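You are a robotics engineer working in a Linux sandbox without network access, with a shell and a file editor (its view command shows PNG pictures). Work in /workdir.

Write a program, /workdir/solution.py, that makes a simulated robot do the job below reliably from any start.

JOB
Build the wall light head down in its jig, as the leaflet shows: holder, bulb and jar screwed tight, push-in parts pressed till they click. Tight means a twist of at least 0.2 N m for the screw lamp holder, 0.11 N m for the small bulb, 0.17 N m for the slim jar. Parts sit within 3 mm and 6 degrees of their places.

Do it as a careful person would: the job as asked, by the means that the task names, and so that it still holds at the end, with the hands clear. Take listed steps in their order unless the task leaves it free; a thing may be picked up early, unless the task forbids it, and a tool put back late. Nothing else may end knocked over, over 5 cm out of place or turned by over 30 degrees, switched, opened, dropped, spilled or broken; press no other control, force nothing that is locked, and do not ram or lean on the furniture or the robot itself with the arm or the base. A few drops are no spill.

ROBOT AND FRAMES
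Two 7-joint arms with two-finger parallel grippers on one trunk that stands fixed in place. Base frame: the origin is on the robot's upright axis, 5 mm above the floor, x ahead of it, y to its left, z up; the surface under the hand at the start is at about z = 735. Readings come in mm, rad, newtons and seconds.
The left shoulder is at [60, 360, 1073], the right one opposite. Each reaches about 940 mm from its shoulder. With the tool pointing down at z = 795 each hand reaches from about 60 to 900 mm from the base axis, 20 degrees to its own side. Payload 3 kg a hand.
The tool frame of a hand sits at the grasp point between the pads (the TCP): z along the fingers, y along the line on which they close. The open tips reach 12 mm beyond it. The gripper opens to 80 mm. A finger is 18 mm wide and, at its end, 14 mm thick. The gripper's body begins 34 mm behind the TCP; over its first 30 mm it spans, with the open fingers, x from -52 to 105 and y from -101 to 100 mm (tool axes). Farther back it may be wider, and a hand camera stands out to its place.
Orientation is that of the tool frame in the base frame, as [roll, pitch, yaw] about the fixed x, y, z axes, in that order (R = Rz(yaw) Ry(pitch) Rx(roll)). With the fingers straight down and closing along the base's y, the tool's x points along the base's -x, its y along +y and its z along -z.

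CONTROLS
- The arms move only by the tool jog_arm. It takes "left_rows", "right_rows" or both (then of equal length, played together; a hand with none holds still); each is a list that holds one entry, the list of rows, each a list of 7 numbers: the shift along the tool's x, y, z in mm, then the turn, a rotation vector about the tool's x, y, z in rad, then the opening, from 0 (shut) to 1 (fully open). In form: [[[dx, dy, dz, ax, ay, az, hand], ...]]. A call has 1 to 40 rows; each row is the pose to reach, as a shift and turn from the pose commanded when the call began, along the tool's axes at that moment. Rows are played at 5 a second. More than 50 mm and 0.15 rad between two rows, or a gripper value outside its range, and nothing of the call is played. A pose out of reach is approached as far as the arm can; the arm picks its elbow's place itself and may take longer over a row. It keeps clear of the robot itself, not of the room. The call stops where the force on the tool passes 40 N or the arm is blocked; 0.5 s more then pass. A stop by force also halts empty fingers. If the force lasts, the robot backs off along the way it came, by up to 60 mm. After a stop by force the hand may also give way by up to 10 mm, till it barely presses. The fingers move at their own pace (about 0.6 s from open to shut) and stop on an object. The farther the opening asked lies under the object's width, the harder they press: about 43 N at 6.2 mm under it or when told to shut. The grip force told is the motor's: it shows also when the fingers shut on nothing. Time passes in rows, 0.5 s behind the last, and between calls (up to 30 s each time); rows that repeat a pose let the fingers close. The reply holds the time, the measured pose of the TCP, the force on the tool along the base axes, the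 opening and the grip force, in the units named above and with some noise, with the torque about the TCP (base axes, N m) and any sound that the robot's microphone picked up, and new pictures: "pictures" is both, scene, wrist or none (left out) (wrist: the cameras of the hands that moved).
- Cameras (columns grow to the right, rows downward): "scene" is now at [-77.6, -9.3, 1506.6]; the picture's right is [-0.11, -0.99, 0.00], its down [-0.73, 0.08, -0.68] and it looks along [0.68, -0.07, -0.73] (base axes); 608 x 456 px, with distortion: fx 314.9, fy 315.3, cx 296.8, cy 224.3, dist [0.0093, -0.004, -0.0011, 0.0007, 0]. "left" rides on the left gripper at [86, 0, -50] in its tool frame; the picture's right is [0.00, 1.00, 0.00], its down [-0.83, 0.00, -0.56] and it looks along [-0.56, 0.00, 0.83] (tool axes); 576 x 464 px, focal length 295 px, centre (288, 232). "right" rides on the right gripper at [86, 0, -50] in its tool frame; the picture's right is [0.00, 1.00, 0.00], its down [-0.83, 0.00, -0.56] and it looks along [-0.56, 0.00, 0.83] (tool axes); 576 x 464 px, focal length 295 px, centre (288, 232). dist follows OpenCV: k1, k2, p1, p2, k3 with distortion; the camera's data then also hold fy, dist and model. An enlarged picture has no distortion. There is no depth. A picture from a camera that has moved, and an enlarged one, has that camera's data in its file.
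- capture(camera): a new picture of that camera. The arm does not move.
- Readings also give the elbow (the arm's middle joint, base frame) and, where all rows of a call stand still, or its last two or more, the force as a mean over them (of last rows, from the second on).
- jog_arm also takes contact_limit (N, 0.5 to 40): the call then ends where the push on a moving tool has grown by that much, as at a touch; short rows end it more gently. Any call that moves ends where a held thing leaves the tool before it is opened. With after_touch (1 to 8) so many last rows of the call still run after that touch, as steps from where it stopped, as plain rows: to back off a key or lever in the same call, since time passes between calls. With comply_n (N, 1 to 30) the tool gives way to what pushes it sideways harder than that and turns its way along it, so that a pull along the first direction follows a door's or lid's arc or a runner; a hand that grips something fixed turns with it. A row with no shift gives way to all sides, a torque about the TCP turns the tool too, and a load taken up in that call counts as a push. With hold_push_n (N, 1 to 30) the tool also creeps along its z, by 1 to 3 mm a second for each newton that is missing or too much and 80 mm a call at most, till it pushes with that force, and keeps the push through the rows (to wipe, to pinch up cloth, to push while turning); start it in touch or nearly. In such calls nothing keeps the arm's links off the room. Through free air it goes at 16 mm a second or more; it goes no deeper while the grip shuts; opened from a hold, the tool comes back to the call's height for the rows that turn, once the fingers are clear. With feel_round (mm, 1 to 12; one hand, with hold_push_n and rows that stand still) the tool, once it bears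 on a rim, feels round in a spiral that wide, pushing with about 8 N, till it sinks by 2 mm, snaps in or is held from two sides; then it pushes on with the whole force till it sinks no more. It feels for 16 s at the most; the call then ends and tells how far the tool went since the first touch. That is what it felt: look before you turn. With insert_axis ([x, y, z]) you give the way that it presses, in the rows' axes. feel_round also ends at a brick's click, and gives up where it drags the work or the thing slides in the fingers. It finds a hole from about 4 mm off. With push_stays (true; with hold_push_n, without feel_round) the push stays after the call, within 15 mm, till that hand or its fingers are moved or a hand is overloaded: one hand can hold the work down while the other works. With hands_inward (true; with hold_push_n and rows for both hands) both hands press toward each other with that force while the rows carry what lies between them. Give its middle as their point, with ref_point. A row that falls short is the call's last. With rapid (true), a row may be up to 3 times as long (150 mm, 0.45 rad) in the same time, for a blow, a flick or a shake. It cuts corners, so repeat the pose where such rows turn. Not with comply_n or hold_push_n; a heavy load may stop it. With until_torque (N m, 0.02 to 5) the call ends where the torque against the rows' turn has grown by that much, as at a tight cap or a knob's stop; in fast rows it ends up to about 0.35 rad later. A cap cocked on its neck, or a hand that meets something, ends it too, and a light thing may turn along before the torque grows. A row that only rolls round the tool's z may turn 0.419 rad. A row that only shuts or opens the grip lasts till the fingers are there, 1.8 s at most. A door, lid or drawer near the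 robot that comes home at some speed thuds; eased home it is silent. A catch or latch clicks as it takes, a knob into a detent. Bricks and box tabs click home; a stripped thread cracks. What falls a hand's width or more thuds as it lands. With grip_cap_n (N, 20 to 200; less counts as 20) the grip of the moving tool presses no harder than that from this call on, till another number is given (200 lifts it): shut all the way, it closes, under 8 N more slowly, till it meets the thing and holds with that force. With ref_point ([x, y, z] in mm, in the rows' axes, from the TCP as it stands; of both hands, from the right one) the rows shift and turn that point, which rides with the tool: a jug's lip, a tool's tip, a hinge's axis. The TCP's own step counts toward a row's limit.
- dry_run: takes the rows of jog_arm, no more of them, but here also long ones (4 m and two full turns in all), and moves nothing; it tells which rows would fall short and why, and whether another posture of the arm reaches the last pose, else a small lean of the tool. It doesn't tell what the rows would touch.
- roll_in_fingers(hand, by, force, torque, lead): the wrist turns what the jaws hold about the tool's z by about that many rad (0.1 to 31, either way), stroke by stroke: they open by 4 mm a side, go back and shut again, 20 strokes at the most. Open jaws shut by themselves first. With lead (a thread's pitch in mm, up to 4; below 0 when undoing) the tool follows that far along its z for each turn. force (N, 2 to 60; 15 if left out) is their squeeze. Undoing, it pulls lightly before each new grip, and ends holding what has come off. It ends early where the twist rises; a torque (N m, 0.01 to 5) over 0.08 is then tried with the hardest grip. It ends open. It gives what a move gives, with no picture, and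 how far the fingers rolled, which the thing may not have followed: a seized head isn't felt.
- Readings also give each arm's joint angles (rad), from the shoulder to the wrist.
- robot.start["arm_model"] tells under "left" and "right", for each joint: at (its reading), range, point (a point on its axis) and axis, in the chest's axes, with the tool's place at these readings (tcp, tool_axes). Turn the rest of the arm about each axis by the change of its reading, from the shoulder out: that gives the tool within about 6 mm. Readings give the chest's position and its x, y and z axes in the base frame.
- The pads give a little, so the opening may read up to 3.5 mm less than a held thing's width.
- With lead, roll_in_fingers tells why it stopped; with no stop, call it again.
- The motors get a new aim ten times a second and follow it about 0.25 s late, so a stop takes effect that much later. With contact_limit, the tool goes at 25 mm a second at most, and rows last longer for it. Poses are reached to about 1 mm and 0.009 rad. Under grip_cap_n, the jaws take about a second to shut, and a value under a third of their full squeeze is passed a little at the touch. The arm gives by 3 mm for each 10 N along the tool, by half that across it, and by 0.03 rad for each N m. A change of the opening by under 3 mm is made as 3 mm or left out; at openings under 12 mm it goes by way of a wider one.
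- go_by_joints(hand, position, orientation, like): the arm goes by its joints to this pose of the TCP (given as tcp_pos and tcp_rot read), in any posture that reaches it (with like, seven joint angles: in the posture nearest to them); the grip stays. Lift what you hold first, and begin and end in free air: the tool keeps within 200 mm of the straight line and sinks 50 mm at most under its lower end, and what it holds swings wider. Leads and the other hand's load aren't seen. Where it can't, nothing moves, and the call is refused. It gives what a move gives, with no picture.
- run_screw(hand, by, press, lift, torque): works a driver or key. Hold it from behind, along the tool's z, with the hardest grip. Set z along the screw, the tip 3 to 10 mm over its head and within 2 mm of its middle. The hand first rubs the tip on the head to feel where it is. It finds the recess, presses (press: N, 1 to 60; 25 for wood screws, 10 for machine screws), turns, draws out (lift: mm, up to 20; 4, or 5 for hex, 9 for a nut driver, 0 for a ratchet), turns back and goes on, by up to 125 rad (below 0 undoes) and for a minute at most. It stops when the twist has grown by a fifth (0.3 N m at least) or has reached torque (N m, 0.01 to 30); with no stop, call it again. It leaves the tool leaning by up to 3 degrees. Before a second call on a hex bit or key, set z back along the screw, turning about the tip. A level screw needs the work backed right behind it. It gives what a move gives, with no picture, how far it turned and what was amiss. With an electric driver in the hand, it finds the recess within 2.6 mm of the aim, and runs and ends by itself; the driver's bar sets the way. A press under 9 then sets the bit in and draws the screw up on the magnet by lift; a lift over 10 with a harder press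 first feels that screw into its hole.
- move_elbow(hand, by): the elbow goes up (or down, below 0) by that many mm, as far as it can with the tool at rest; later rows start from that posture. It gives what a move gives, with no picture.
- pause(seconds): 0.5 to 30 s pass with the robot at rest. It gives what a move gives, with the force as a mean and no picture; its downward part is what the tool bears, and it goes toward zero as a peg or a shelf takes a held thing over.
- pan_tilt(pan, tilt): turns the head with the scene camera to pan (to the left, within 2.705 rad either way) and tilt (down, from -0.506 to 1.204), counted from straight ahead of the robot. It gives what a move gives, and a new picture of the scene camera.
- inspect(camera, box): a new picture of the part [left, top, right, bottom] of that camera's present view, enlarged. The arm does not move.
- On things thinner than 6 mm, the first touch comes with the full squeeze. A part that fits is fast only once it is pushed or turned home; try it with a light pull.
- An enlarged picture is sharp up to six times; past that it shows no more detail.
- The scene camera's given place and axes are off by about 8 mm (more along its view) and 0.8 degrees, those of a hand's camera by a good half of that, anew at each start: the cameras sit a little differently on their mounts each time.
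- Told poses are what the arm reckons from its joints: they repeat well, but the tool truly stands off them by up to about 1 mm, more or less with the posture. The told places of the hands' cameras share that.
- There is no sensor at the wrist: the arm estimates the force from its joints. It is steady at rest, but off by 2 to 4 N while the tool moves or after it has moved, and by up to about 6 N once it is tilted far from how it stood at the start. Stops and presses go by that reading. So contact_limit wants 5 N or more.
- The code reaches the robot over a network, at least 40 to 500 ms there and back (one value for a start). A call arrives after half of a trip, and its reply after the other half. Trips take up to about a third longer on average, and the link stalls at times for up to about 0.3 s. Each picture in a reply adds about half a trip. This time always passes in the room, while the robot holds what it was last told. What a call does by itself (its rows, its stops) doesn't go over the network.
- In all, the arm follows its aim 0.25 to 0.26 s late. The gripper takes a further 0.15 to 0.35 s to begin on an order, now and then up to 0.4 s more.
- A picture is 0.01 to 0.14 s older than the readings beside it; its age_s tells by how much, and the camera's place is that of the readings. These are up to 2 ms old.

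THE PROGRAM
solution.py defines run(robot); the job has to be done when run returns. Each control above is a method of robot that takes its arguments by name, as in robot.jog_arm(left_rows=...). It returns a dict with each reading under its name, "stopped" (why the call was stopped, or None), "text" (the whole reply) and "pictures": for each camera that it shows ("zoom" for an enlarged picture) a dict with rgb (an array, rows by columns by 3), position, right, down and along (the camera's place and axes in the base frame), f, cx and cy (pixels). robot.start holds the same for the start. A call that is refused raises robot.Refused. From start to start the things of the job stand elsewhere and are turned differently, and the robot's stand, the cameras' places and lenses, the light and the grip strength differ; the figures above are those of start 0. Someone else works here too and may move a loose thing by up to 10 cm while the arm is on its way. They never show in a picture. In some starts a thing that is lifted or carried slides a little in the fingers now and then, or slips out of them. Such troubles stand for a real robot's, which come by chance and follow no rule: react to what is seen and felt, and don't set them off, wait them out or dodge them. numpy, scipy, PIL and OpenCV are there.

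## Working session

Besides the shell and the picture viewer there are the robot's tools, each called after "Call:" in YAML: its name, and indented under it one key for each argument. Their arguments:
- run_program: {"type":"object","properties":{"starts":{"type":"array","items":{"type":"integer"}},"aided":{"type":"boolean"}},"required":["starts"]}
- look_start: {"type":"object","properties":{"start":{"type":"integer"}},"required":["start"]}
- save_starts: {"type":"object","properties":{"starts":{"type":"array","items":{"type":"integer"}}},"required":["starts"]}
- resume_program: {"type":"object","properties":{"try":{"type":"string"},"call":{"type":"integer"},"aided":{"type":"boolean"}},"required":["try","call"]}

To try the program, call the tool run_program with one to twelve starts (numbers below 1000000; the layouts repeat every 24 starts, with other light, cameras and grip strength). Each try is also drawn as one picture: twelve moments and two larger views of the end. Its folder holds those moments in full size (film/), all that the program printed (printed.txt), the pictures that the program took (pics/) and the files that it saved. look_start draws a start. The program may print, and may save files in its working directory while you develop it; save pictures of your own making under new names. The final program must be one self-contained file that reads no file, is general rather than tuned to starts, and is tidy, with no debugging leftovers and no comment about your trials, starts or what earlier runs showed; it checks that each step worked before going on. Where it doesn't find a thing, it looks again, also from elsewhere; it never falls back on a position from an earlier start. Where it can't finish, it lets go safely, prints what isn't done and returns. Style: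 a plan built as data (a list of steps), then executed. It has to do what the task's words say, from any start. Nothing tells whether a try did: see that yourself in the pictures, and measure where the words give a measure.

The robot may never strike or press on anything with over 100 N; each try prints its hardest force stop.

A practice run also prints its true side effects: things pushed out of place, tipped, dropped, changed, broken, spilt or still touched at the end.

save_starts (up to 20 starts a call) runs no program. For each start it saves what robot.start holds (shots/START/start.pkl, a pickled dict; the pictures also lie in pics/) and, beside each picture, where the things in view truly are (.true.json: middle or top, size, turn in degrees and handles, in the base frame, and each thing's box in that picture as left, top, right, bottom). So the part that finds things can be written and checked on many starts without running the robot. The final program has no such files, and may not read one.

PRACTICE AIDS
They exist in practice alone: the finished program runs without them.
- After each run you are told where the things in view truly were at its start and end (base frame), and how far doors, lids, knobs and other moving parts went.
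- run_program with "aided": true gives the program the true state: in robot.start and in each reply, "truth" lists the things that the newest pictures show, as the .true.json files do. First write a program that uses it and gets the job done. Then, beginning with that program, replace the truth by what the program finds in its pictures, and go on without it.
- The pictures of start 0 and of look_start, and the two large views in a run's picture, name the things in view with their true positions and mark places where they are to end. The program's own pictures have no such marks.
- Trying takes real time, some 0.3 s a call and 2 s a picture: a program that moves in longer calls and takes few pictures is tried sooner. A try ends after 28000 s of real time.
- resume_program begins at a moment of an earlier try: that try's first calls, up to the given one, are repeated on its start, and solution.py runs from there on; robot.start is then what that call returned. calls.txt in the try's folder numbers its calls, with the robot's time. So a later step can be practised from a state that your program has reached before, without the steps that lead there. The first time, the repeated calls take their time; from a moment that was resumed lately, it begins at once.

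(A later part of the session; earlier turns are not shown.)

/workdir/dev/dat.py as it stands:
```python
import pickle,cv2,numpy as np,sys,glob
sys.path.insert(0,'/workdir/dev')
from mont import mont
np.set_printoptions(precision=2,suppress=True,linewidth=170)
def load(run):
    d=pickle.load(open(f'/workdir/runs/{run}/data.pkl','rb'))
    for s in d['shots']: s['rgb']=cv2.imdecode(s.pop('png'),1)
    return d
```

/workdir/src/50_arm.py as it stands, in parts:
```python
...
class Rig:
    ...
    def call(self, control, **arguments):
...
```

```bash
cd /workdir; ./lg 014_start15 6 | head -150
```

```text
356 ===== step 6 sleeve t=0 cpu=1
357 TROUBLE study jog_arm was refused: row 1 steps farther than a row can; nothing moved
365 m001 sleeve 3 share 0.91 moved [ 1. -0.8 -0.5] 0.1deg truth err [ 0.5 -0.1 -0.4] tilt 0.2/0
365 pick -> (1.01 left <458.2 299.5 773.2|3.6 7.1 154.1> (G(w36 t8 z27) 50.00 <0.0 0.0 0.0|0.0 0.0 0.0> 4.00))
367 m002 sleeve 1 share 0.01 moved [ 0.5 -0. 0. ] 0.0deg truth err [-21. -66.2 -0.4] tilt 0.1/0
367 TROUBLE take the sleeve is no longer where it was
373 m003 sleeve 3 share 0.04 moved [ 1.1 -0.5 -2.9] 6.8deg truth err [-19.9 -66.7 -3.3] tilt 6.8/0
373 look_round sleeve
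394 m004 sleeve 3 share 0.93 moved [ 0.5 -0.4 -0.3] 0.6deg truth err [ 0.2 0.4 -0.8] tilt 0.6/0
394 pick -> (0.86 left <479.1 366.3 771.7|0.5 -0.4 116.1> (G(w36 t-0 z26) 50.00 <0.0 0.0 0.0|0.0 0.0 0.0> 4.00))
396 m005 sleeve 1 share 0.87 moved [-0. -0. 0.2] 0.7deg truth err [ 0.1 0.4 -0.6] tilt 0.7/0
399 grip left 34.00 -> 34.50 1.40
400 insert sleeve (0.42 left <621.4 -21.2 921.0|0.1 0.0 75.4> 0.00)
406 m006 sleeve 4 share 0.90 moved [0.7 0. 0.7] 0.4deg truth err [0.6 0.5 0.3] tilt 0.3/1
411 m007 sleeve 4 share 0.88 moved [0.4 0.1 0.1] 0.2deg truth err [0.1 0.4 0.9] tilt 0.4/1
415 crept <-0.2 0.3 37.8|-0.1 0.4 0.0>
416 # jog_arm left {'contact_limit': 7} STOP row 10 (left hand): the force on the tool changed by as muc F [ 1.1 -1.3 1.1] w 34.80
416 probed <-0.1 -0.1 1.3|0.4 0.1 0.0>
416 press sleeve left sleeve
417 # jog_arm left {'hold_push_n': 12} F [-1.4 1.8 11.2] w 34.80
417 pushed <0.1 -0.5 -1.1|0.3 -0.0 -0.0>
418 eased [-0.9 1.4 9.6]
419 grip left 40 -> 39.80 0.20
426 m008 sleeve 4 share 0.81 moved [-0.6 -0.8 -0.6] 0.8deg truth err [ 0.3 0. -0.5] tilt 0.8/0
426 verify 0.81 <-0.1 -0.0 -0.1|0.1 0.7 -0.0>
426 ===== step 7 pipe t=843 cpu=9
433 m009 pipe 3 share 0.80 moved [-0.1 0.8 0.1] 0.1deg truth err [-0.2 0.2 -0.4] tilt 0.1/0
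433 pick -> (0.54 right <676.8 -262.8 855.6|0.1 0.1 -171.3> (G(w2 t-0 z109) 16.00 <0.0 0.0 0.0|0.0 0.0 0.0> 4.00))
435 m010 pipe 1 share 0.73 moved [-0.4 -0.6 -0.1] 0.0deg truth err [-0.6 -0.4 -0.5] tilt 0.1/0
438 grip right 0 -> 3.00 26.90
439 insert pipe (0.54 right <618.3 22.8 915.5|-0.5 0.1 -176.7> 0.00)
445 m011 pipe 4 share 0.71 moved [ 0.2 -0.1 0.5] 0.1deg truth err [ 0.1 -0.5 0.4] tilt 0.5/0
450 m012 pipe 4 share 0.72 moved [0.1 0.2 0.1] 0.1deg truth err [-0.4 -0.2 0.6] tilt 0.5/0
455 m013 pipe 4 share 0.68 moved [ 0. -0.6 -0.1] 0.2deg truth err [-0.4 -1.1 0.3] tilt 0.7/1
457 crept <-0.2 -0.1 71.6|-0.2 -0.0 -0.1>
458 probed <-0.0 -1.0 0.8|-0.1 0.1 -0.1>
458 press pipe right pipe
459 # jog_arm right {'hold_push_n': 12} F [-3.9 -1. 10. ] w 3.00
459 pushed <0.3 -1.2 0.8|-0.1 0.0 -0.0>
460 eased [-3.8 -1.1 8.3]
461 grip right 6 -> 6.20 0.10
468 m014 pipe 4 share 0.70 moved [ 0.6 -0.1 0.5] 0.4deg truth err [-0.2 -0.5 -0.4] tilt 0.1/0
468 verify 0.70 <-0.3 -0.1 0.0|0.0 -0.4 -0.5>
468 ===== step 8 connector t=915 cpu=14
468 pick -> (11.99 right <483.7 -369.8 763.1|-27.3 14.4 -117.2> (G(w20 t122 z1) 34.00 <0.0 0.0 0.0|0.0 0.0 0.0> 0.99))
468 pick -> (8.71 right <485.1 -367.1 764.4|-12.0 6.6 -104.3> (G(w20 t104 z-3) 29.52 <0.0 0.0 0.0|0.0 0.0 -12.6> 3.20))
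468 pick -> (11.57 right <371.3 -250.3 758.4|0.0 5.3 -90.8> (G(w14 t-90 z6) 19.00 <0.0 0.0 0.0|0.0 0.0 0.0> 1.67))
468 pick -> (8.82 left <370.0 -250.3 758.4|-0.2 -7.3 -90.8> (G(w14 t-90 z6) 32.37 <0.0 1.3 0.1|12.6 0.0 0.0> 4.00))
475 m015 connector 3 share 0.76 moved [0.3 0.8 0.3] 0.9deg truth err [-0.6 0.5 0.3] tilt 89.8/90
475 pick -> (10.55 right <476.4 -383.5 761.3|-0.1 0.3 152.5> (G(w34 t-135 z17) 39.00 <0.0 0.0 0.0|0.0 0.0 0.0> 1.59))
475 pick -> (7.54 right <484.3 -368.5 761.2|-0.1 0.3 -104.9> (G(w20 t90 z-0) 29.52 <0.0 0.0 0.0|0.0 0.0 -12.6> 3.02))
477 m016 connector 1 share 0.63 moved [0.5 0.2 0.1] 1.4deg truth err [-0.1 0.6 0.4] tilt 88.5/90
480 grip right 0 -> 20.50 27.20
481 hand_over -> (2.54 right <501.0 -240.0 847.2|53.1 -0.0 90.5> G(w20 t-16 z41))
481 pass_on (2.54 right <501.0 -240.0 847.2|53.1 -0.0 90.5> G(w20 t-16 z41))
485 m017 connector 2 share 0.26 moved [-0. 1.3 0.2] 1.0deg truth err [-3.2 0.2 0.6] tilt 36.2/41
485 TROUBLE pass_on the connector does not show in the hand
485 hand_over -> (2.54 right <501.0 -240.0 847.2|52.7 -0.0 85.4> G(w20 t-16 z41))
485 pass_on (2.54 right <501.0 -240.0 847.2|52.7 -0.0 85.4> G(w20 t-16 z41))
489 m018 connector 2 share 0.26 moved [-0.7 -0.1 0.1] 1.9deg truth err [-4.3 0.4 0.3] tilt 37.0/42
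489 TROUBLE pass_on the connector does not show in the hand
489 hand_over -> (2.54 right <501.0 -240.0 847.2|52.7 0.0 88.2> G(w20 t-16 z41))
489 pass_on (2.54 right <501.0 -240.0 847.2|52.7 0.0 88.2> G(w20 t-16 z41))
493 m019 connector 2 share 0.26 moved [ 0.2 -0.1 0.1] 0.6deg truth err [-3.5 0.4 0.6] tilt 37.5/42
493 TROUBLE pass_on the connector does not show in the hand
493 hand_over -> (2.54 right <501.0 -240.0 847.2|53.0 0.0 88.1> G(w20 t-16 z41))
493 pass_on (2.54 right <501.0 -240.0 847.2|53.0 0.0 88.1> G(w20 t-16 z41))
497 m020 connector 2 share 0.28 moved [ 0.7 -0.4 -0.5] 2.0deg truth err [-2.8 -0. 0.1] tilt 36.6/42
497 TROUBLE pass_on the connector does not show in the hand
497 TROUBLE carry_out the connector does not show in the hand
497 SKIPPED the connector does not show in the hand
499 # jog_arm right {} {'heard': 'thud, thud'} F [-0.5 1.2 -0.4] w 80.00
499 grip right 80 -> 80.00 0.00
499 ===== step 9 connector t=991 cpu=31
506 m021 connector 3 share 0.77 moved [ 1.6 0.4 -0.1] 0.3deg truth err [ 0.1 0.1 -0.2] tilt 90.1/90
506 pick -> (11.68 left <371.9 -249.9 758.3|-0.1 0.5 -91.1> (G(w14 t-90 z6) 28.00 <0.0 0.0 0.0|0.0 0.0 0.0> 1.50))
506 pick -> (8.77 left <370.6 -249.9 758.2|-0.3 -12.1 -91.1> (G(w14 t-90 z6) 32.37 <0.0 1.3 0.1|12.6 0.0 0.0> 4.00))
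508 m022 connector 1 share 0.81 moved [-0.4 0. 0.2] 1.4deg truth err [-0.3 0.1 0. ] tilt 91.5/90
514 grip left 0 -> 13.20 26.90
515 hand_over -> (3.82 left <501.0 240.0 847.2|-46.6 22.3 85.5> G(w20 t24 z41))
515 pass_on (3.82 left <501.0 240.0 847.2|-46.6 22.3 85.5> G(w20 t24 z41))
519 m023 connector 2 share 0.62 moved [0.9 0.6 1. ] 0.2deg truth err [ 0.9 -0.5 0.1] tilt 40.1/38
521 m024 connector 3 share 0.69 moved [-1.4 -0.8 0.3] 1.6deg truth err [-0.5 -0.2 0.4] tilt 38.5/38
525 grip right 0 -> 19.00 26.80
526 grip left 22 -> 22.20 0.10
527 insert connector (0.07 right <632.0 51.3 870.5|-24.0 -1.6 -87.0> 0.00)
536 m025 connector 6 share 0.76 moved [-0.1 1.2 -0.1] 1.4deg truth err [-0.5 0.3 0.8] tilt 1.5/0
541 m026 connector 4 share 0.76 moved [0.1 0.3 0.1] 0.4deg truth err [0.3 1.3 0.2] tilt 0.6/1
544 crept <0.4 0.1 11.4|0.1 -0.1 -0.1>
545 # jog_arm right {'contact_limit': 7} STOP row 4 (right hand): the force on the tool changed by as muc F [ 0.4 -0.3 1.2] w 18.80
545 probed <-0.4 -0.2 1.3|0.1 0.0 -0.1>
545 press connector right connector
546 # jog_arm right {'hold_push_n': 30} {'heard': 'snap'} F [-5.2 -3.7 29.3] w 19.00
546 pushed <2.8 -1.1 -2.7|-0.3 -0.3 -0.3>
547 eased [-3.9 -1.9 26.4]
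548 grip right 24 -> 24.00 0.10
555 m027 connector 4 share 0.61 moved [-0.1 -1.9 -0. ] 1.7deg truth err [ 0.3 -0.1 -0.1] tilt 1.8/0
555 verify 0.61 <-2.4 -0.3 0.2|-0.5 1.6 -1.0>
555 drive_home connector connector
555 finishing -> (0.45 left <631.9 48.7 877.0|-9.7 -1.1 92.5> G(w0 t-8 z47))
558 # jog_arm left {'contact_limit': 7} STOP row 6 (left hand): the force on the tool changed by as much F [ 1.5 -0.7 2.2] w 0.00
558 press connector left connector
559 # jog_arm left {'hold_push_n': 30} F [-3.3 5.1 29.1] w 0.00
559 pushed <-2.4 -0.3 0.2|-0.5 1.6 -1.0>
560 eased [-3.1 5.1 29. ]
561 grip left 0 -> 0.00 16.40
562 TROUBLE let_go the left hand fell short: None
568 m028 connector 4 share 0.65 moved [ 0.1 -1.8 0.4] 2.1deg truth err [0. 0. 0.1] tilt 2.2/0
568 verify 0.65 <-2.6 -0.3 0.2|-0.4 2.0 -0.5>
568 drive_home connector connector
568 finishing -> (0.45 left <631.8 49.0 877.2|-10.2 -0.9 92.8> G(w0 t-8 z47))
570 # jog_arm left {'contact_limit': 7} STOP row 6 (left hand): the force on the tool changed by as much F [1. 0.2 1.8] w 0.00
570 press connector left connector
571 # jog_arm left {'hold_push_n': 30} F [-8.3 6.5 29.7] w 0.00
571 pushed <-2.6 -0.3 0.2|-0.4 2.0 -0.5>
572 eased [-7.9 5.8 28.3]
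573 grip left 0 -> 0.00 21.80
580 m029 connector 4 share 0.64 moved [ 1.1 -2.1 0.2] 2.2deg truth err [-0.1 -0.1 1.2] tilt 2.3/0
580 verify 0.64 <-2.6 -0.3 0.2|-0.5 2.2 -0.3>
580 drive_home connector connector
580 finishing -> (0.45 left <632.6 49.0 877.3|-10.3 -0.8 92.4> G(w0 t-8 z47))
582 # jog_arm left {'contact_limit': 7} STOP row 5 (left hand): the force on the tool changed by as much F [ 1.5 -0.7 1.9] w 0.00
582 press connector left connector
583 # jog_arm left {'hold_push_n': 30} F [-9.7 5.6 28.9] w 0.00
583 pushed <-2.6 -0.3 0.2|-0.5 2.2 -0.3>
584 eased [-8.8 5.1 26.9]
585 grip left 0 -> 0.00 21.30
592 m030 connector 4 share 0.65 moved [ 0.3 -2. 0.2] 2.7deg truth err [-0.1 -0.1 1.2] tilt 2.8/0
592 verify 0.65 <-2.8 -0.4 0.3|-0.7 2.6 -0.3>
592 drive_home connector connector
592 finishing -> (0.45 left <632.5 49.1 877.3|-10.7 -1.0 92.3> G(w0 t-8 z47))
594 # jog_arm left {'contact_limit': 7} STOP row 5 (left hand): the force on the tool changed by as much F [ 0.9 -0.6 2. ] w 0.00
594 press connector left connector
595 # jog_arm left {'hold_push_n': 30} F [-6.7 5.8 29.6] w 0.00
595 pushed <-2.8 -0.4 0.3|-0.7 2.6 -0.3>
596 eased [-9.9 4.7 30.5]
597 grip left 0 -> 0.00 20.40
598 TROUBLE let_go the left hand fell short: None
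604 m031 connector 4 share 0.64 moved [ 0.2 -2. 0.2] 2.4deg truth err [-0.2 -0.1 1.1] tilt 2.6/0
604 verify 0.64 <-2.7 -0.4 0.2|-0.6 2.4 -0.5>
604 drive_home connector connector
604 finishing -> (0.45 left <632.5 49.0 877.2|-10.5 -0.9 92.1> G(w0 t-8 z47))
606 # jog_arm left {'contact_limit': 7} STOP row 6 (left hand): the force on the tool changed by as much F [1.9 0. 2.3] w 0.00
606 press connector left connector
607 # jog_arm left {'hold_push_n': 30} F [-6.7 6.3 29.7] w 0.00
607 pushed <-2.7 -0.4 0.2|-0.6 2.4 -0.5>
608 eased [-10. 5.9 30.1]
609 grip left 0 -> 0.00 21.30
610 TROUBLE let_go the left hand fell short: None
616 m032 connector 4 share 0.56 moved [ 0.8 -2.5 1.1] 2.0deg truth err [ 0.3 -0.6 1. ] tilt 2.0/0
```

View /workdir/runs/014_start15/m/017.jpg

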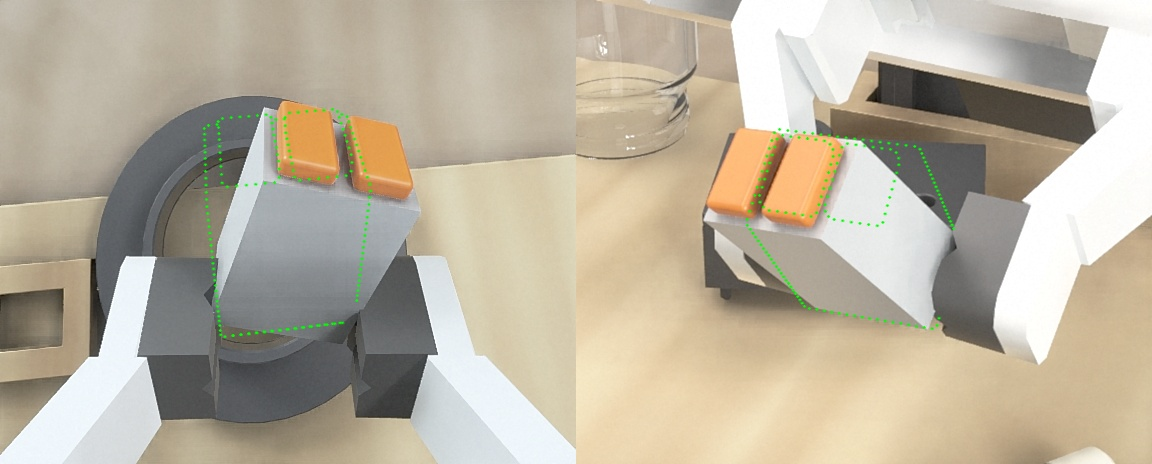

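View /workdir/runs/014_start15/m/027.jpg

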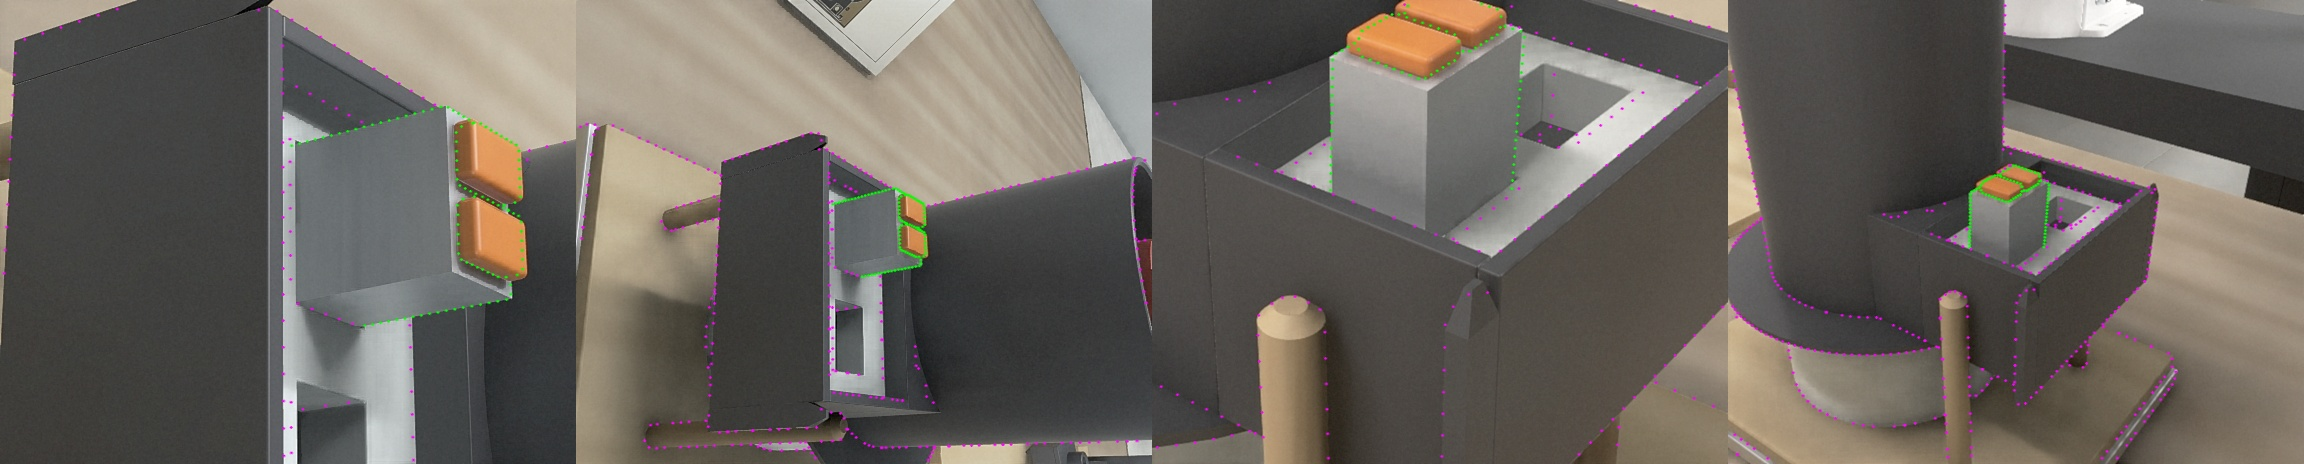

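```bash
cd /workdir && ./lg 014_start15 10 | grep -v "pick ->" | head -70 | cut -c1-170
```

```text
634 ===== step 10 cover t=1221 cpu=49
641 m034 cover 3 share 0.79 moved [-0. 1. 0.6] 0.9deg truth err [-0.3 -0.2 -0.2] tilt 0.3/0
643 m035 cover 1 share 0.83 moved [ 0.1 -0.4 0.3] 0.6deg truth err [-0.3 -0.6 0.1] tilt 0.5/0
646 grip right 0 -> 69.50 26.80
647 insert cover (0.07 right <617.9 50.7 874.7|-24.0 -0.9 -87.2> 0.00)
653 m036 cover 4 share 0.74 moved [ 0.4 0.7 -0.1] 0.6deg truth err [ 0.1 0.6 -0.2] tilt 0.6/1
658 m037 cover 4 share 0.78 moved [-0.1 -0.2 0.2] 0.0deg truth err [ 0.1 0.6 -0.1] tilt 0.3/0
662 crept <-0.2 0.4 6.1|0.3 0.0 0.2>
663 # jog_arm right {'contact_limit': 7} STOP row 3 (right hand): the force on the tool changed by as muc F [0.1 0.1 1.3] w 69.50
663 probed <0.0 -0.2 1.5|-0.1 0.1 -0.3>
663 press cover right cover
664 # jog_arm right {'hold_push_n': 30} {'heard': 'snap'} F [-6.9 -4.1 30.4] w 69.50
664 pushed <2.1 -0.3 -0.7|-0.1 -0.1 -0.3>
665 eased [-6.4 -3.5 28.5]
666 grip right 74 -> 73.50 0.00
667 TROUBLE let_go the right hand fell short: None
673 m038 cover 4 share 0.74 moved [-0.7 -0.6 -0.2] 0.4deg truth err [0.4 0.2 0.3] tilt 0.2/0
673 verify 0.74 <-0.6 -0.0 -0.1|-0.2 -0.3 -0.3>
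673 ===== step 11 grommet t=1292 cpu=62
680 m039 grommet 3 share 0.70 moved [ 2.2 -1.4 0.3] 0.8deg
682 m040 grommet 1 share 0.69 moved [-1.4 0.1 -0.1] 1.3deg
685 grip right 0 -> 25.20 26.70
686 hand_over -> (3.91 right <501.0 -240.0 847.1|58.2 -18.4 -3.8> G(w18 t-24 z26))
686 pass_on (3.91 right <501.0 -240.0 847.1|58.2 -18.4 -3.8> G(w18 t-24 z26))
689 # jog_arm left {} {'left hand out of reach, approached as far as the arm can': "row 20 (row 20: the arm would meet the robot's body; short by 16.0 mm and 0.052 rad)"}
690 # jog_arm left {} {'left hand out of reach, approached as far as the arm can': "row 1 (row 1: the arm would meet the robot's body; short by 12.0 mm and 0.14 rad)"} F 
691 # jog_arm left {} {'left hand out of reach, approached as far as the arm can': 'row 2 (row 2: the arm would meet the other arm; short by 6.0 mm and 0.122 rad)'} F [-0
692 # jog_arm left {} {'left hand out of reach, approached as far as the arm can': 'row 1 (row 1: the arm would meet the other arm; short by 5.0 mm and 0.14 rad)'} F [-0.
693 # jog_arm left {} {'left hand out of reach, approached as far as the arm can': 'row 2 (row 2: the arm would meet the other arm; short by 5.0 mm and 0.175 rad)'} F [1.
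694 # jog_arm left {} {'left hand out of reach, approached as far as the arm can': 'row 1 (row 1: the arm would meet the other arm; short by 7.0 mm and 0.122 rad)'} F [1.
695 # jog_arm left {} {'left hand out of reach, approached as far as the arm can': 'row 1 (row 1: the arm would meet the other arm; short by 12.0 mm and 0.14 rad)'} F [1.
696 # jog_arm left {} {'left hand out of reach, approached as far as the arm can': 'row 1 (row 1: the arm would meet the other arm; short by 12.0 mm and 0.14 rad)'} F [1.
697 # jog_arm left {} {'left hand out of reach, approached as far as the arm can': 'row 1 (row 1: the arm would meet the other arm; short by 8.0 mm and 0.14 rad)'} F [1. 
698 # jog_arm left {} {'left hand out of reach, approached as far as the arm can': 'row 1 (row 1: the arm would meet the other arm; short by 9.0 mm and 0.14 rad)'} F [1. 
700 m041 grommet 2 share 0.80 moved [-0.9 0.6 0.1] 1.4deg
704 m042 grommet 3 share 0.77 moved [0.5 0.2 0.5] 1.0deg
710 grip left 0 -> 20.50 27.20
711 grip left 30 -> 30.50 0.00
712 TROUBLE take the fingers did not close on the grommet as they should
712 hand_over -> (3.91 right <501.0 -240.0 847.1|57.7 -18.6 -4.0> G(w18 t-24 z26))
712 pass_on (3.91 right <501.0 -240.0 847.1|57.7 -18.6 -4.0> G(w18 t-24 z26))
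714 watch -> False
714 m043 grommet 1 share 0.80 moved [-0.4 -0.8 0.6] 1.3deg
716 m044 grommet 2 share 0.78 moved [ 0.6 0.5 -0.5] 0.8deg
719 grip left 0 -> 20.80 27.00
720 grip left 30 -> 29.80 0.00
721 TROUBLE take the fingers did not close on the grommet as they should
721 hand_over -> (3.92 right <501.0 -240.0 847.1|58.5 -18.3 -0.2> G(w18 t-24 z26))
721 pass_on (3.92 right <501.0 -240.0 847.1|58.5 -18.3 -0.2> G(w18 t-24 z26))
725 m045 grommet 2 share 0.84 moved [-0.8 0.1 -0.6] 1.1deg
727 m046 grommet 3 share 0.81 moved [0.1 0.4 0.3] 0.4deg
730 grip left 0 -> 18.00 27.10
731 grip right 34 -> 33.00 0.10
732 # jog_arm right {} STOP row 5 (left hand): the force on the tool passed its limit a {'stops so far': '1, the hardest at 50 N'} F [-1.9 -0.3 -0.4] w 34.20
732 TROUBLE let_go the right hand fell short: stopped in row 5 (left hand): the force on the tool passed its limit at 50 N (the readings are from after the stop) (hand on
732 hand_over -> (inf None None None)
732 put_down -> (inf None None None)
732 TROUBLE advance the grommet cannot go in as it is held
732 TROUBLE carry_out the grommet cannot go in as it is held
732 SKIPPED the grommet cannot go in as it is held
733 # jog_arm left {} STOP row 3 (left hand): the force on the tool passed its limit a {'heard': 'thud', 'stops so far': '2, the hardest at 58 N'} F [-2.1 -1.9 -1.5] w 18
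733 CRASH
Traceback (most recent call last):
File "solution.py", line 1946, in _co
try: _carry(self, step)
~~~~~~^^^^^^^^^^^^
File "solution.py", line 1876, in g
try: r = f(self, *a, **k)
~^^^^^^^^^^^^^^^
File "solution.py", line 1837, in carry_out
```

View /workdir/runs/014_start15/m/046.jpg

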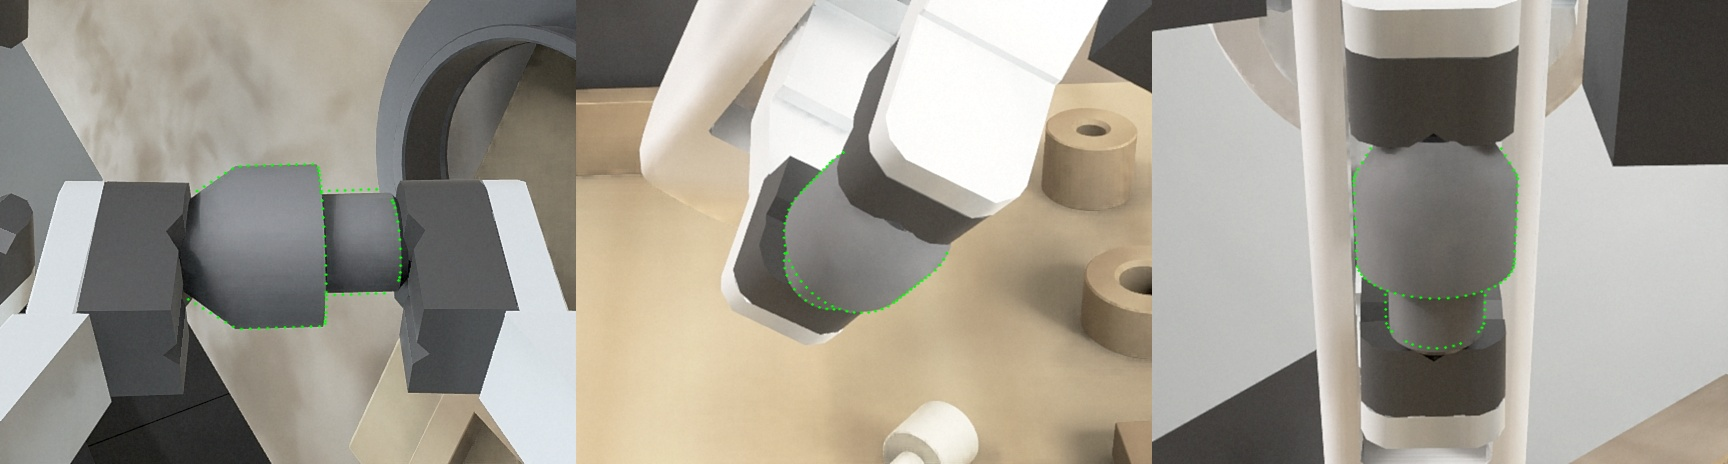

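```bash
cd /workdir && cat > rd <<'E'
#!/usr/bin/env python3
# rd run hand call... : pose, force, joints of calls
import sys,re
run,hand=sys.argv[1:3]; want=[]
for a in sys.argv[3:]:
    lo,_,hi=a.partition('-'); want+=range(int(lo),int(hi or lo)+1)
for l in open(f'/workdir/runs/{run}/texts.txt'):
    n=int(l.split()[0])
    if n in want:
        g=lambda k:(re.search(hand+'_'+k+r': (\[[^]]*\]|[\d.]+)',l) or [0,''])[1].replace(',','')
        print(n,re.search(r' t: ([\d.]+)',l)[1],g('tcp_pos'),g('tcp_rot'),'F',g('ft_force'),'w',g('grip_width'),g('joint angles') if '-j' in sys.argv[0] else '')
E
chmod +x rd; ln -sf rd rd-j; ./rd 014_start15 left 557-563; ./rd 014_start15 right 544-549 663-667; ./rd-j 014_start15 left 688-692;./rd-j 014_start15 right 688; ./rd 014_start15 right 730-732;  ./rd 014_start15 left 728-732; ./tx 014_start15 546 732
```

```text
557 1112.0 [632.1 49.0 888.6] [3.129 0.172 1.616] F [1.0 -1.1 1.9] w 0.0 
558 1114.0 [633.1 49.5 876.6] [3.129 0.171 1.616] F [1.5 -0.7 2.2] w 0.0 
559 1116.8 [633.6 50.3 875.3] [3.119 0.171 1.614] F [-3.3 5.1 29.1] w 0.0 
560 1117.7 [633.6 50.3 875.3] [3.119 0.171 1.614] F [-3.1 5.1 29.0] w 0.0 
561 1119.1 [633.7 50.2 875.3] [3.119 0.171 1.614] F [-3.0 6.5 27.7] w 0.0 
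562 1120.8 [630.9 57.3 909.9] [3.129 0.173 1.616] F [1.8 0.3 0.0] w 0.0 
563 1122.8 [593.6 131.6 906.1] [3.14 0.024 2.023] F [3.0 -1.4 1.3] w 79.8 
544 1084.6 [632.1 49.9 882.4] [3.136 -0.403 -1.517] F [-0.1 0.9 -0.1] w 18.8 
545 1086.5 [632.4 49.2 872.3] [3.136 -0.405 -1.517] F [0.4 -0.3 1.2] w 18.8 
546 1089.3 [632.9 52.2 868.3] [-3.14 -0.4 -1.522] F [-5.2 -3.7 29.3] w 19.0 
547 1090.2 [632.9 52.4 868.2] [-3.14 -0.398 -1.52] F [-3.9 -1.9 26.4] w 19.0 
548 1092.3 [633.4 52.4 867.4] [-3.138 -0.396 -1.522] F [-1.1 0.6 0.4] w 24.0 
549 1094.0 [631.0 69.0 898.9] [3.135 -0.403 -1.517] F [-0.9 1.7 -1.2] w 24.0 
663 1276.6 [617.9 50.0 875.9] [-3.136 -0.424 -1.529] F [0.1 0.1 1.3] w 69.5 
664 1279.4 [617.9 52.0 873.7] [-3.136 -0.421 -1.529] F [-6.9 -4.1 30.4] w 69.5 
665 1280.3 [617.9 52.4 873.6] [-3.136 -0.421 -1.529] F [-6.4 -3.5 28.5] w 69.5 
666 1283.0 [617.9 52.5 873.8] [-3.14 -0.421 -1.527] F [-0.5 0.1 -0.1] w 73.5 
667 1284.7 [616.3 70.0 904.3] [-3.14 -0.421 -1.527] F [-0.9 0.5 -0.5] w 73.5 
689 1341.4 [330.9 -122.3 901.5] [1.482 -1.466 2.412] F [0.4 0.9 2.6] w 80.0 [1.066 0.913 0.459 1.6 -1.319 2.171 -0.4]
690 1342.4 [331.3 -122.1 901.6] [1.489 -1.466 2.405] F [0.4 0.8 2.5] w 80.0 [1.066 0.913 0.459 1.602 -1.318 2.169 -0.4]
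691 1343.6 [329.3 -129.7 904.4] [-2.41 -1.534 -0.04] F [-0.3 0.8 2.8] w 80.0 [1.051 0.88 0.482 1.644 -1.347 2.121 -0.539]
692 1344.6 [329.2 -129.6 904.3] [-2.435 -1.534 -0.014] F [-0.3 0.9 2.9] w 80.0 [1.051 0.88 0.482 1.644 -1.347 2.121 -0.538]
730 1428.6 [500.7 -239.5 847.1] [-2.148 -0.497 -0.007] F [-0.6 -0.9 -0.7] w 25.2 
731 1430.3 [501.2 -241.0 845.7] [-2.152 -0.498 -0.011] F [1.7 -3.0 -5.1] w 33.0 
732 1432.1 [490.2 -263.3 861.0] [-2.173 -0.503 -0.009] F [-1.9 -0.3 -0.4] w 34.2 
728 1420.2 [491.5 -201.2 865.8] [2.367 0.794 0.927] F [-0.6 -2.0 1.6] w 30.0 
729 1422.4 [498.0 -223.6 852.4] [2.367 0.794 0.927] F [-0.3 -1.6 1.0] w 30.0 
730 1428.6 [498.2 -223.4 852.6] [2.368 0.794 0.929] F [0.7 -1.3 1.9] w 18.0 
731 1430.3 [497.2 -222.7 854.0] [2.366 0.794 0.925] F [-3.2 0.0 5.7] w 18.0 
732 1432.1 [486.4 -244.8 869.0] [2.353 0.817 0.909] F [-0.8 -2.0 2.6] w 18.0 
546 jog_arm {'hold_push_n': 30} t: 1089.3 ; heard: snap
732 jog_arm {} t: 1432.1 ; stops so far: 1, the hardest at 50 N ; stopped in row 5 (left hand): the force on the tool passed its limit at 50 N (the readings are from after the stop) (hand on the other arm); the commanded pose is now the measured one
```

```bash
cd /workdir; ls pics v | head -60; ls runs/002_start1 runs/002_start1/pics runs/001* | head -60
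```

```text
pics:

v:
a.png
all_left.png
all_right.png
b.png
g.png
l1.png
l2.png
l3.png
p1.png
p2.png
s0.png
s1.png
s10.png
s11.png
s2.png
s3.png
s4.png
s5.png
s6.png
s7.png
s8.png
s9.png
runs/002_start1:
pics

runs/002_start1/pics:
000_left.json
000_left.png
000_right.json
000_right.png
000_scene.json
000_scene.pngls: cannot access 'runs/001*': No such file or directory
```

```bash
cd /workdir && python3 -c "
from PIL import Image
for f in 'l1 l2 l3'.split(): print(Image.open(f'v/{f}.png').size)"
```

```text
(1728, 928)
(1728, 928)
(1728, 1392)
```

View /workdir/v/l1.png

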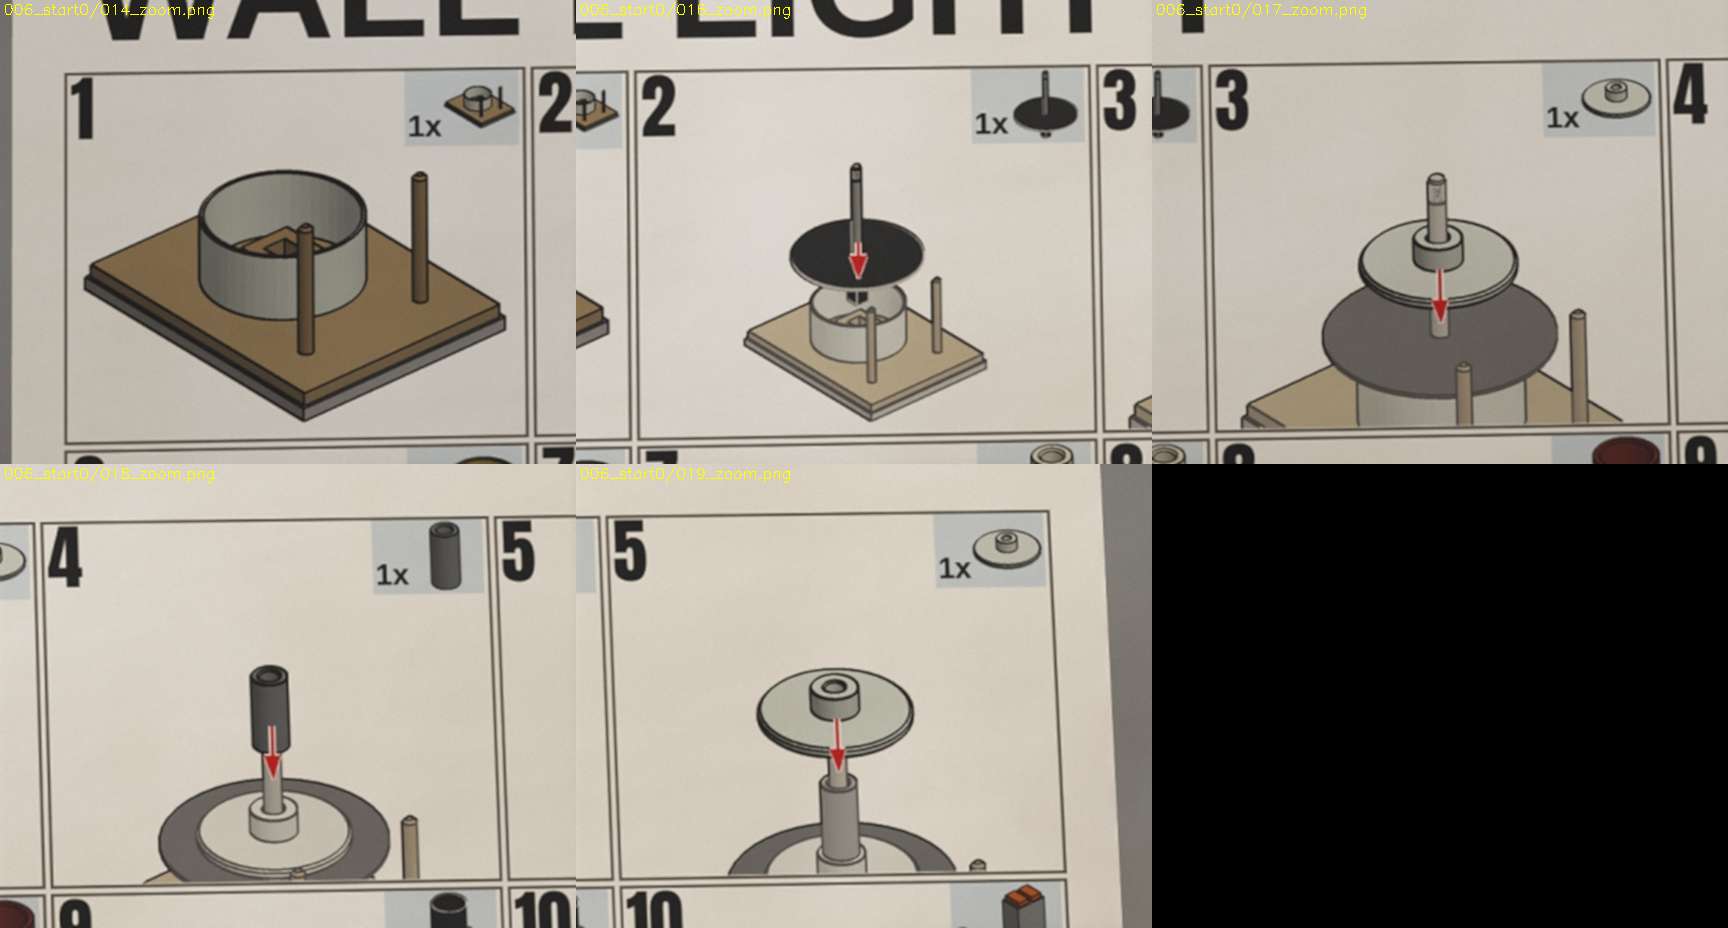

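```bash
cd /workdir && grep -rl "dry_run" runs/*/calls.txt runs/*/printed.txt 2>/dev/null | head; grep -h -i "dry" runs/00[4-6]*/printed.txt | cut -c1-400 | head -8; cat dev/lab.py; grep -ho "would meet[^;]*\|out of reach[^:]*: row [0-9]* (row [0-9]*: [a-z' ]*" runs/*/texts.txt | sed -E 's/row [0-9]+/row/g' | sort | uniq -c
```

```text
runs/007_start0/calls.txt
runs/007_start1/calls.txt
runs/007_start2/calls.txt
runs/007_start3/calls.txt
import os
os.environ['OPENBLAS_NUM_THREADS']='1'
exec(open('/workdir/dev/dat.py').read())
import time
for f in sorted(glob.glob('/workdir/src/[0-9]*.py')): exec(compile(open(f).read(),f,'exec'))
def overlay(v,things,others=(),gamma=0.75,up=1,crop=None):
    im=(255*(v.rgb[...,::-1]/255)**gamma).astype('uint8')
    if up!=1: im=cv2.resize(im,None,fx=up,fy=up,interpolation=cv2.INTER_CUBIC)
    im=np.ascontiguousarray(im); allp=[]
    for t in things:
        p,n,_=v.contour(t,[o for o in [*things,*others] if o is not t],2000)
        for q in v.project(apply(t.place,p)):
            q=(q+0.5)*up-0.5; allp.append(q); cv2.circle(im,(int(q[0]*16),int(q[1]*16)),10,(0,255,0),-1,cv2.LINE_AA,4)
    if crop and allp:
        a=np.array(allp); c=(a.min(0)+a.max(0))/2; h=(a.max(0)-a.min(0)).max()*0.6
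        s=crop/(2*h); im=cv2.warpAffine(im,np.array([[s,0,crop/2-s*c[0]],[0,s,crop/2-s*c[1]]]),(crop,crop))
    im=np.ascontiguousarray(im[::-1,::-1]); cv2.putText(im,str(getattr(v,'i','')),(3,18),0,0.6,(0,255,255),2)
    return im
def slacks(views): return {v.slack:SLACK for v in views}
def edge_report(views,thing,others=(),reach=1.5,minn=12):
    """per circle / line: least-squares shift of the edge"""
    groups={}; sh=thing.shape
    for v in views:
        m=match(v,thing,others,reach,3000)
        if not m: continue
        miss,local=misses(m)
        push=np.column_stack([m.normals,-(m.normals*local[:,:2]).sum(1)/local[:,2]])*v.f/local[:,2:]
        own=push@(inv(v.camera)@thing.place)[:3,:3]; k=np.linalg.norm(own,axis=1); own/=k[:,None]; miss=miss/k
        for p,g,e,c in zip(m.points,own,miss,m.clear):
            if c<0.4: continue
            key=None
            for x,y,r0,z0,r1,z1,_ in sh.cones:
                r=np.hypot(p[0]-x,p[1]-y); o=unit([p[0]-x,p[1]-y,0])
                if abs(r-r0)+abs(p[2]-z0)<1e-4: key=f'rim@{x:g},{y:g} r{r0:g} z{z0:g}'; row=[g@o,g[2],g[0]*(x!=0),g[1]*(x!=0)]; break
                if z1>p[2]>z0 and abs(r-r0-(r1-r0)*(p[2]-z0)/(z1-z0))<1e-4: key=f'side@{x:g},{y:g} r{r0:g} z{z0:g}'; row=[g@o,0,g[0]*(x!=0),g[1]*(x!=0)]
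            if key is None:
                j=np.abs(sh.edges[:,:3]-p).sum(1).argmin(); t=sh.edges[j,3:6]
                if abs(t).max()<0.9999: key='mark'; row=[g@np.cross(t,Z),0,g[0],g[1]]
                else: key='line '+','.join('*' if abs(a)>0.5 else f'{b:g}' for a,b in zip(t,p)); row=[*(g*(1-abs(t))),0]
            groups.setdefault(key,[]).append((*row,-e))
    out=[]
    for k,g in sorted(groups.items()):
        g=np.array(g)
        if len(g)<minn: continue
        A,b=g[:,:4],g[:,4]; w=np.ones(len(b))
        for it in range(12):
            x=np.linalg.solve(A.T@(A*w[:,None])+0.01*w.sum()*np.eye(4),A.T@(w*b)); w=1/(1+((A@x-b)/0.15)**2)
        out.append(f"{k} n{len(g)}: {' '.join(f'{a:.2f}' for a in (x[:3] if k[0]=='l' else x if abs(x[2:]).sum() else x[:2]))} e{np.median(abs(A@x-b)):.2f}")
    print(thing.name,' | '.join(out))
def true_place(t,shape,mid=None):
    R=turn(t['yaw']*DEG*Z); return pose(t['centre'],R)@pose(-np.array(shape.middle if mid is None else mid))
LONG={'hood':'cone hood','disc':'centring disc','spacer':'spacer tube','lid':'drilled lid','holder':'screw lamp holder','sleeve':'sealing sleeve','pipe':'bracket pipe','connector':'lever connector','cover':'bracket cover','plate':'wall plate','bulb':'small bulb','jar':'slim jar','collar':'trim collar','jig':'lamp jig'}
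def rectify(v,place,o,ax,ay,rx,ry,scale,tick=10,gamma=0.6):
    xs=np.arange(rx[0],rx[1],1/scale); ys=np.arange(ry[1],ry[0],-1/scale)
    P=np.array(o,float)+xs[None,:,None]*np.array(ax)+ys[:,None,None]*np.array(ay)
    im=cv2.remap(v.rgb[...,::-1],v.project(apply(place,P)).astype('f4'),None,cv2.INTER_CUBIC)
    im=np.ascontiguousarray((255*(im/255)**gamma).astype('uint8'))
    for x in np.arange(np.ceil(rx[0]/tick)*tick,rx[1],tick):
        u=int(round((x-rx[0])*scale)); cv2.putText(im,f'{x:g}',(u-8,12),0,0.4,(0,255,255),1)
        for y in np.arange(np.ceil(ry[0]/tick)*tick,ry[1],tick):
            w=int(round((ry[1]-y)*scale)); cv2.circle(im,(u,w),1,(0,0,255),-1); cv2.putText(im,f'{y:g}',(0,w+4),0,0.4,(0,255,255),1)
    return im
def survey_views(run):
    d=load(run); M={h:Offset() for h in('left','right')}; V=[]
    for i,s in enumerate(d['shots']):
        a=s['rgb']; s['rgb']=joined(joined(a[:464,:576],a[:464,576:],1),joined(a[464:,:576],a[464:,576:],1),0)
        T=s['told']; p=dict(rgb=s['rgb'],position=T[:3,3],right=T[:3,0],down=T[:3,1],along=T[:3,2],f=s['f'],cx=s['centre'][0]+.5,cy=s['centre'][1]+.5)
        v=View(p,M[s['hand']],Offset(),[t for h,w in s['widths'].items() for t in hand_at(s['tools'][h],w)]); v.tag=s['tag']; v.hand=s['hand']; v.i=i; V.append(v)
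    return d,V,M
def meas(run,n):
    d=pickle.load(open(f'/workdir/runs/{run}/m/{n:03d}.pkl','rb')); V=[]; sl={}
    for i,s in enumerate(d['views']):
        T=s['told']; p=dict(rgb=cv2.imdecode(s['png'],1),position=T[:3,3],right=T[:3,0],down=T[:3,1],along=T[:3,2],f=s['f'],cx=s['centre'][0]+.5,cy=s['centre'][1]+.5)
        m=Offset(); m.place=s['mount']; v=View(p,m,sl.setdefault(s['slack'],Offset()),[Thing(a,FINGER if a=='finger' else PALM,b) for a,b in s['hands']]); v.i=i; V.append(v)
    b=Bench(); b.things=[Thing(a,LEAFLET_STAND if a=='leaflet' else SHAPES[a],p) for a,p in d['things']]; b.stack=[b.things[k] for k in d['stack']]; b.height=b.jig.place[2,3]
    B=Builder.__new__(Builder); B.bench=b
    return B,b.things[d['part']],V
def crop(v,things,point,radius,size=400,gamma=0.55,others=()):
    c=v.project(point); r=radius*v.f/norm(point-v.camera[:3,3]); s=size/2/r
    up=unit(v.project(point+Z)-c); R=s*np.array([[-up[1],up[0]],[-up[0],-up[1]]]); A=np.column_stack([R,size/2-R@c])
    im=cv2.warpAffine((255*(v.rgb[...,::-1]/255)**gamma).astype('uint8'),A,(size,size),flags=cv2.INTER_CUBIC)
    for k,t in enumerate(things):
        p,n,_=v.contour(t,[o for o in [*things,*others] if o is not t],2000)
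        for q in v.project(apply(t.place,p))@R.T+A[:,2]: cv2.circle(im,(int(q[0]*16),int(q[1]*16)),14,(0,255,0) if k==0 else (255,0,255),-1,cv2.LINE_AA,4)
    return im
      8 out of reach, approached as far as the arm can: row (row: the arm would meet the other arm
      2 out of reach, approached as far as the arm can: row (row: the arm would meet the robot's body
```

```bash
cd /workdir && ls runs/014_start15/film | head -20; python3 -c "
from PIL import Image; import glob
f=sorted(glob.glob('runs/014_start15/film/*'))
print([Image.open(x).size for x in f][-3:])"
```

```text
00_0s.png
01_38s.png
02_72s.png
03_139s.png
04_192s.png
05_288s.png
06_446s.png
07_687s.png
08_901s.png
09_1056s.png
10_1237s.png
11_1434s.png
[(640, 400), (640, 400), (640, 400)]
```

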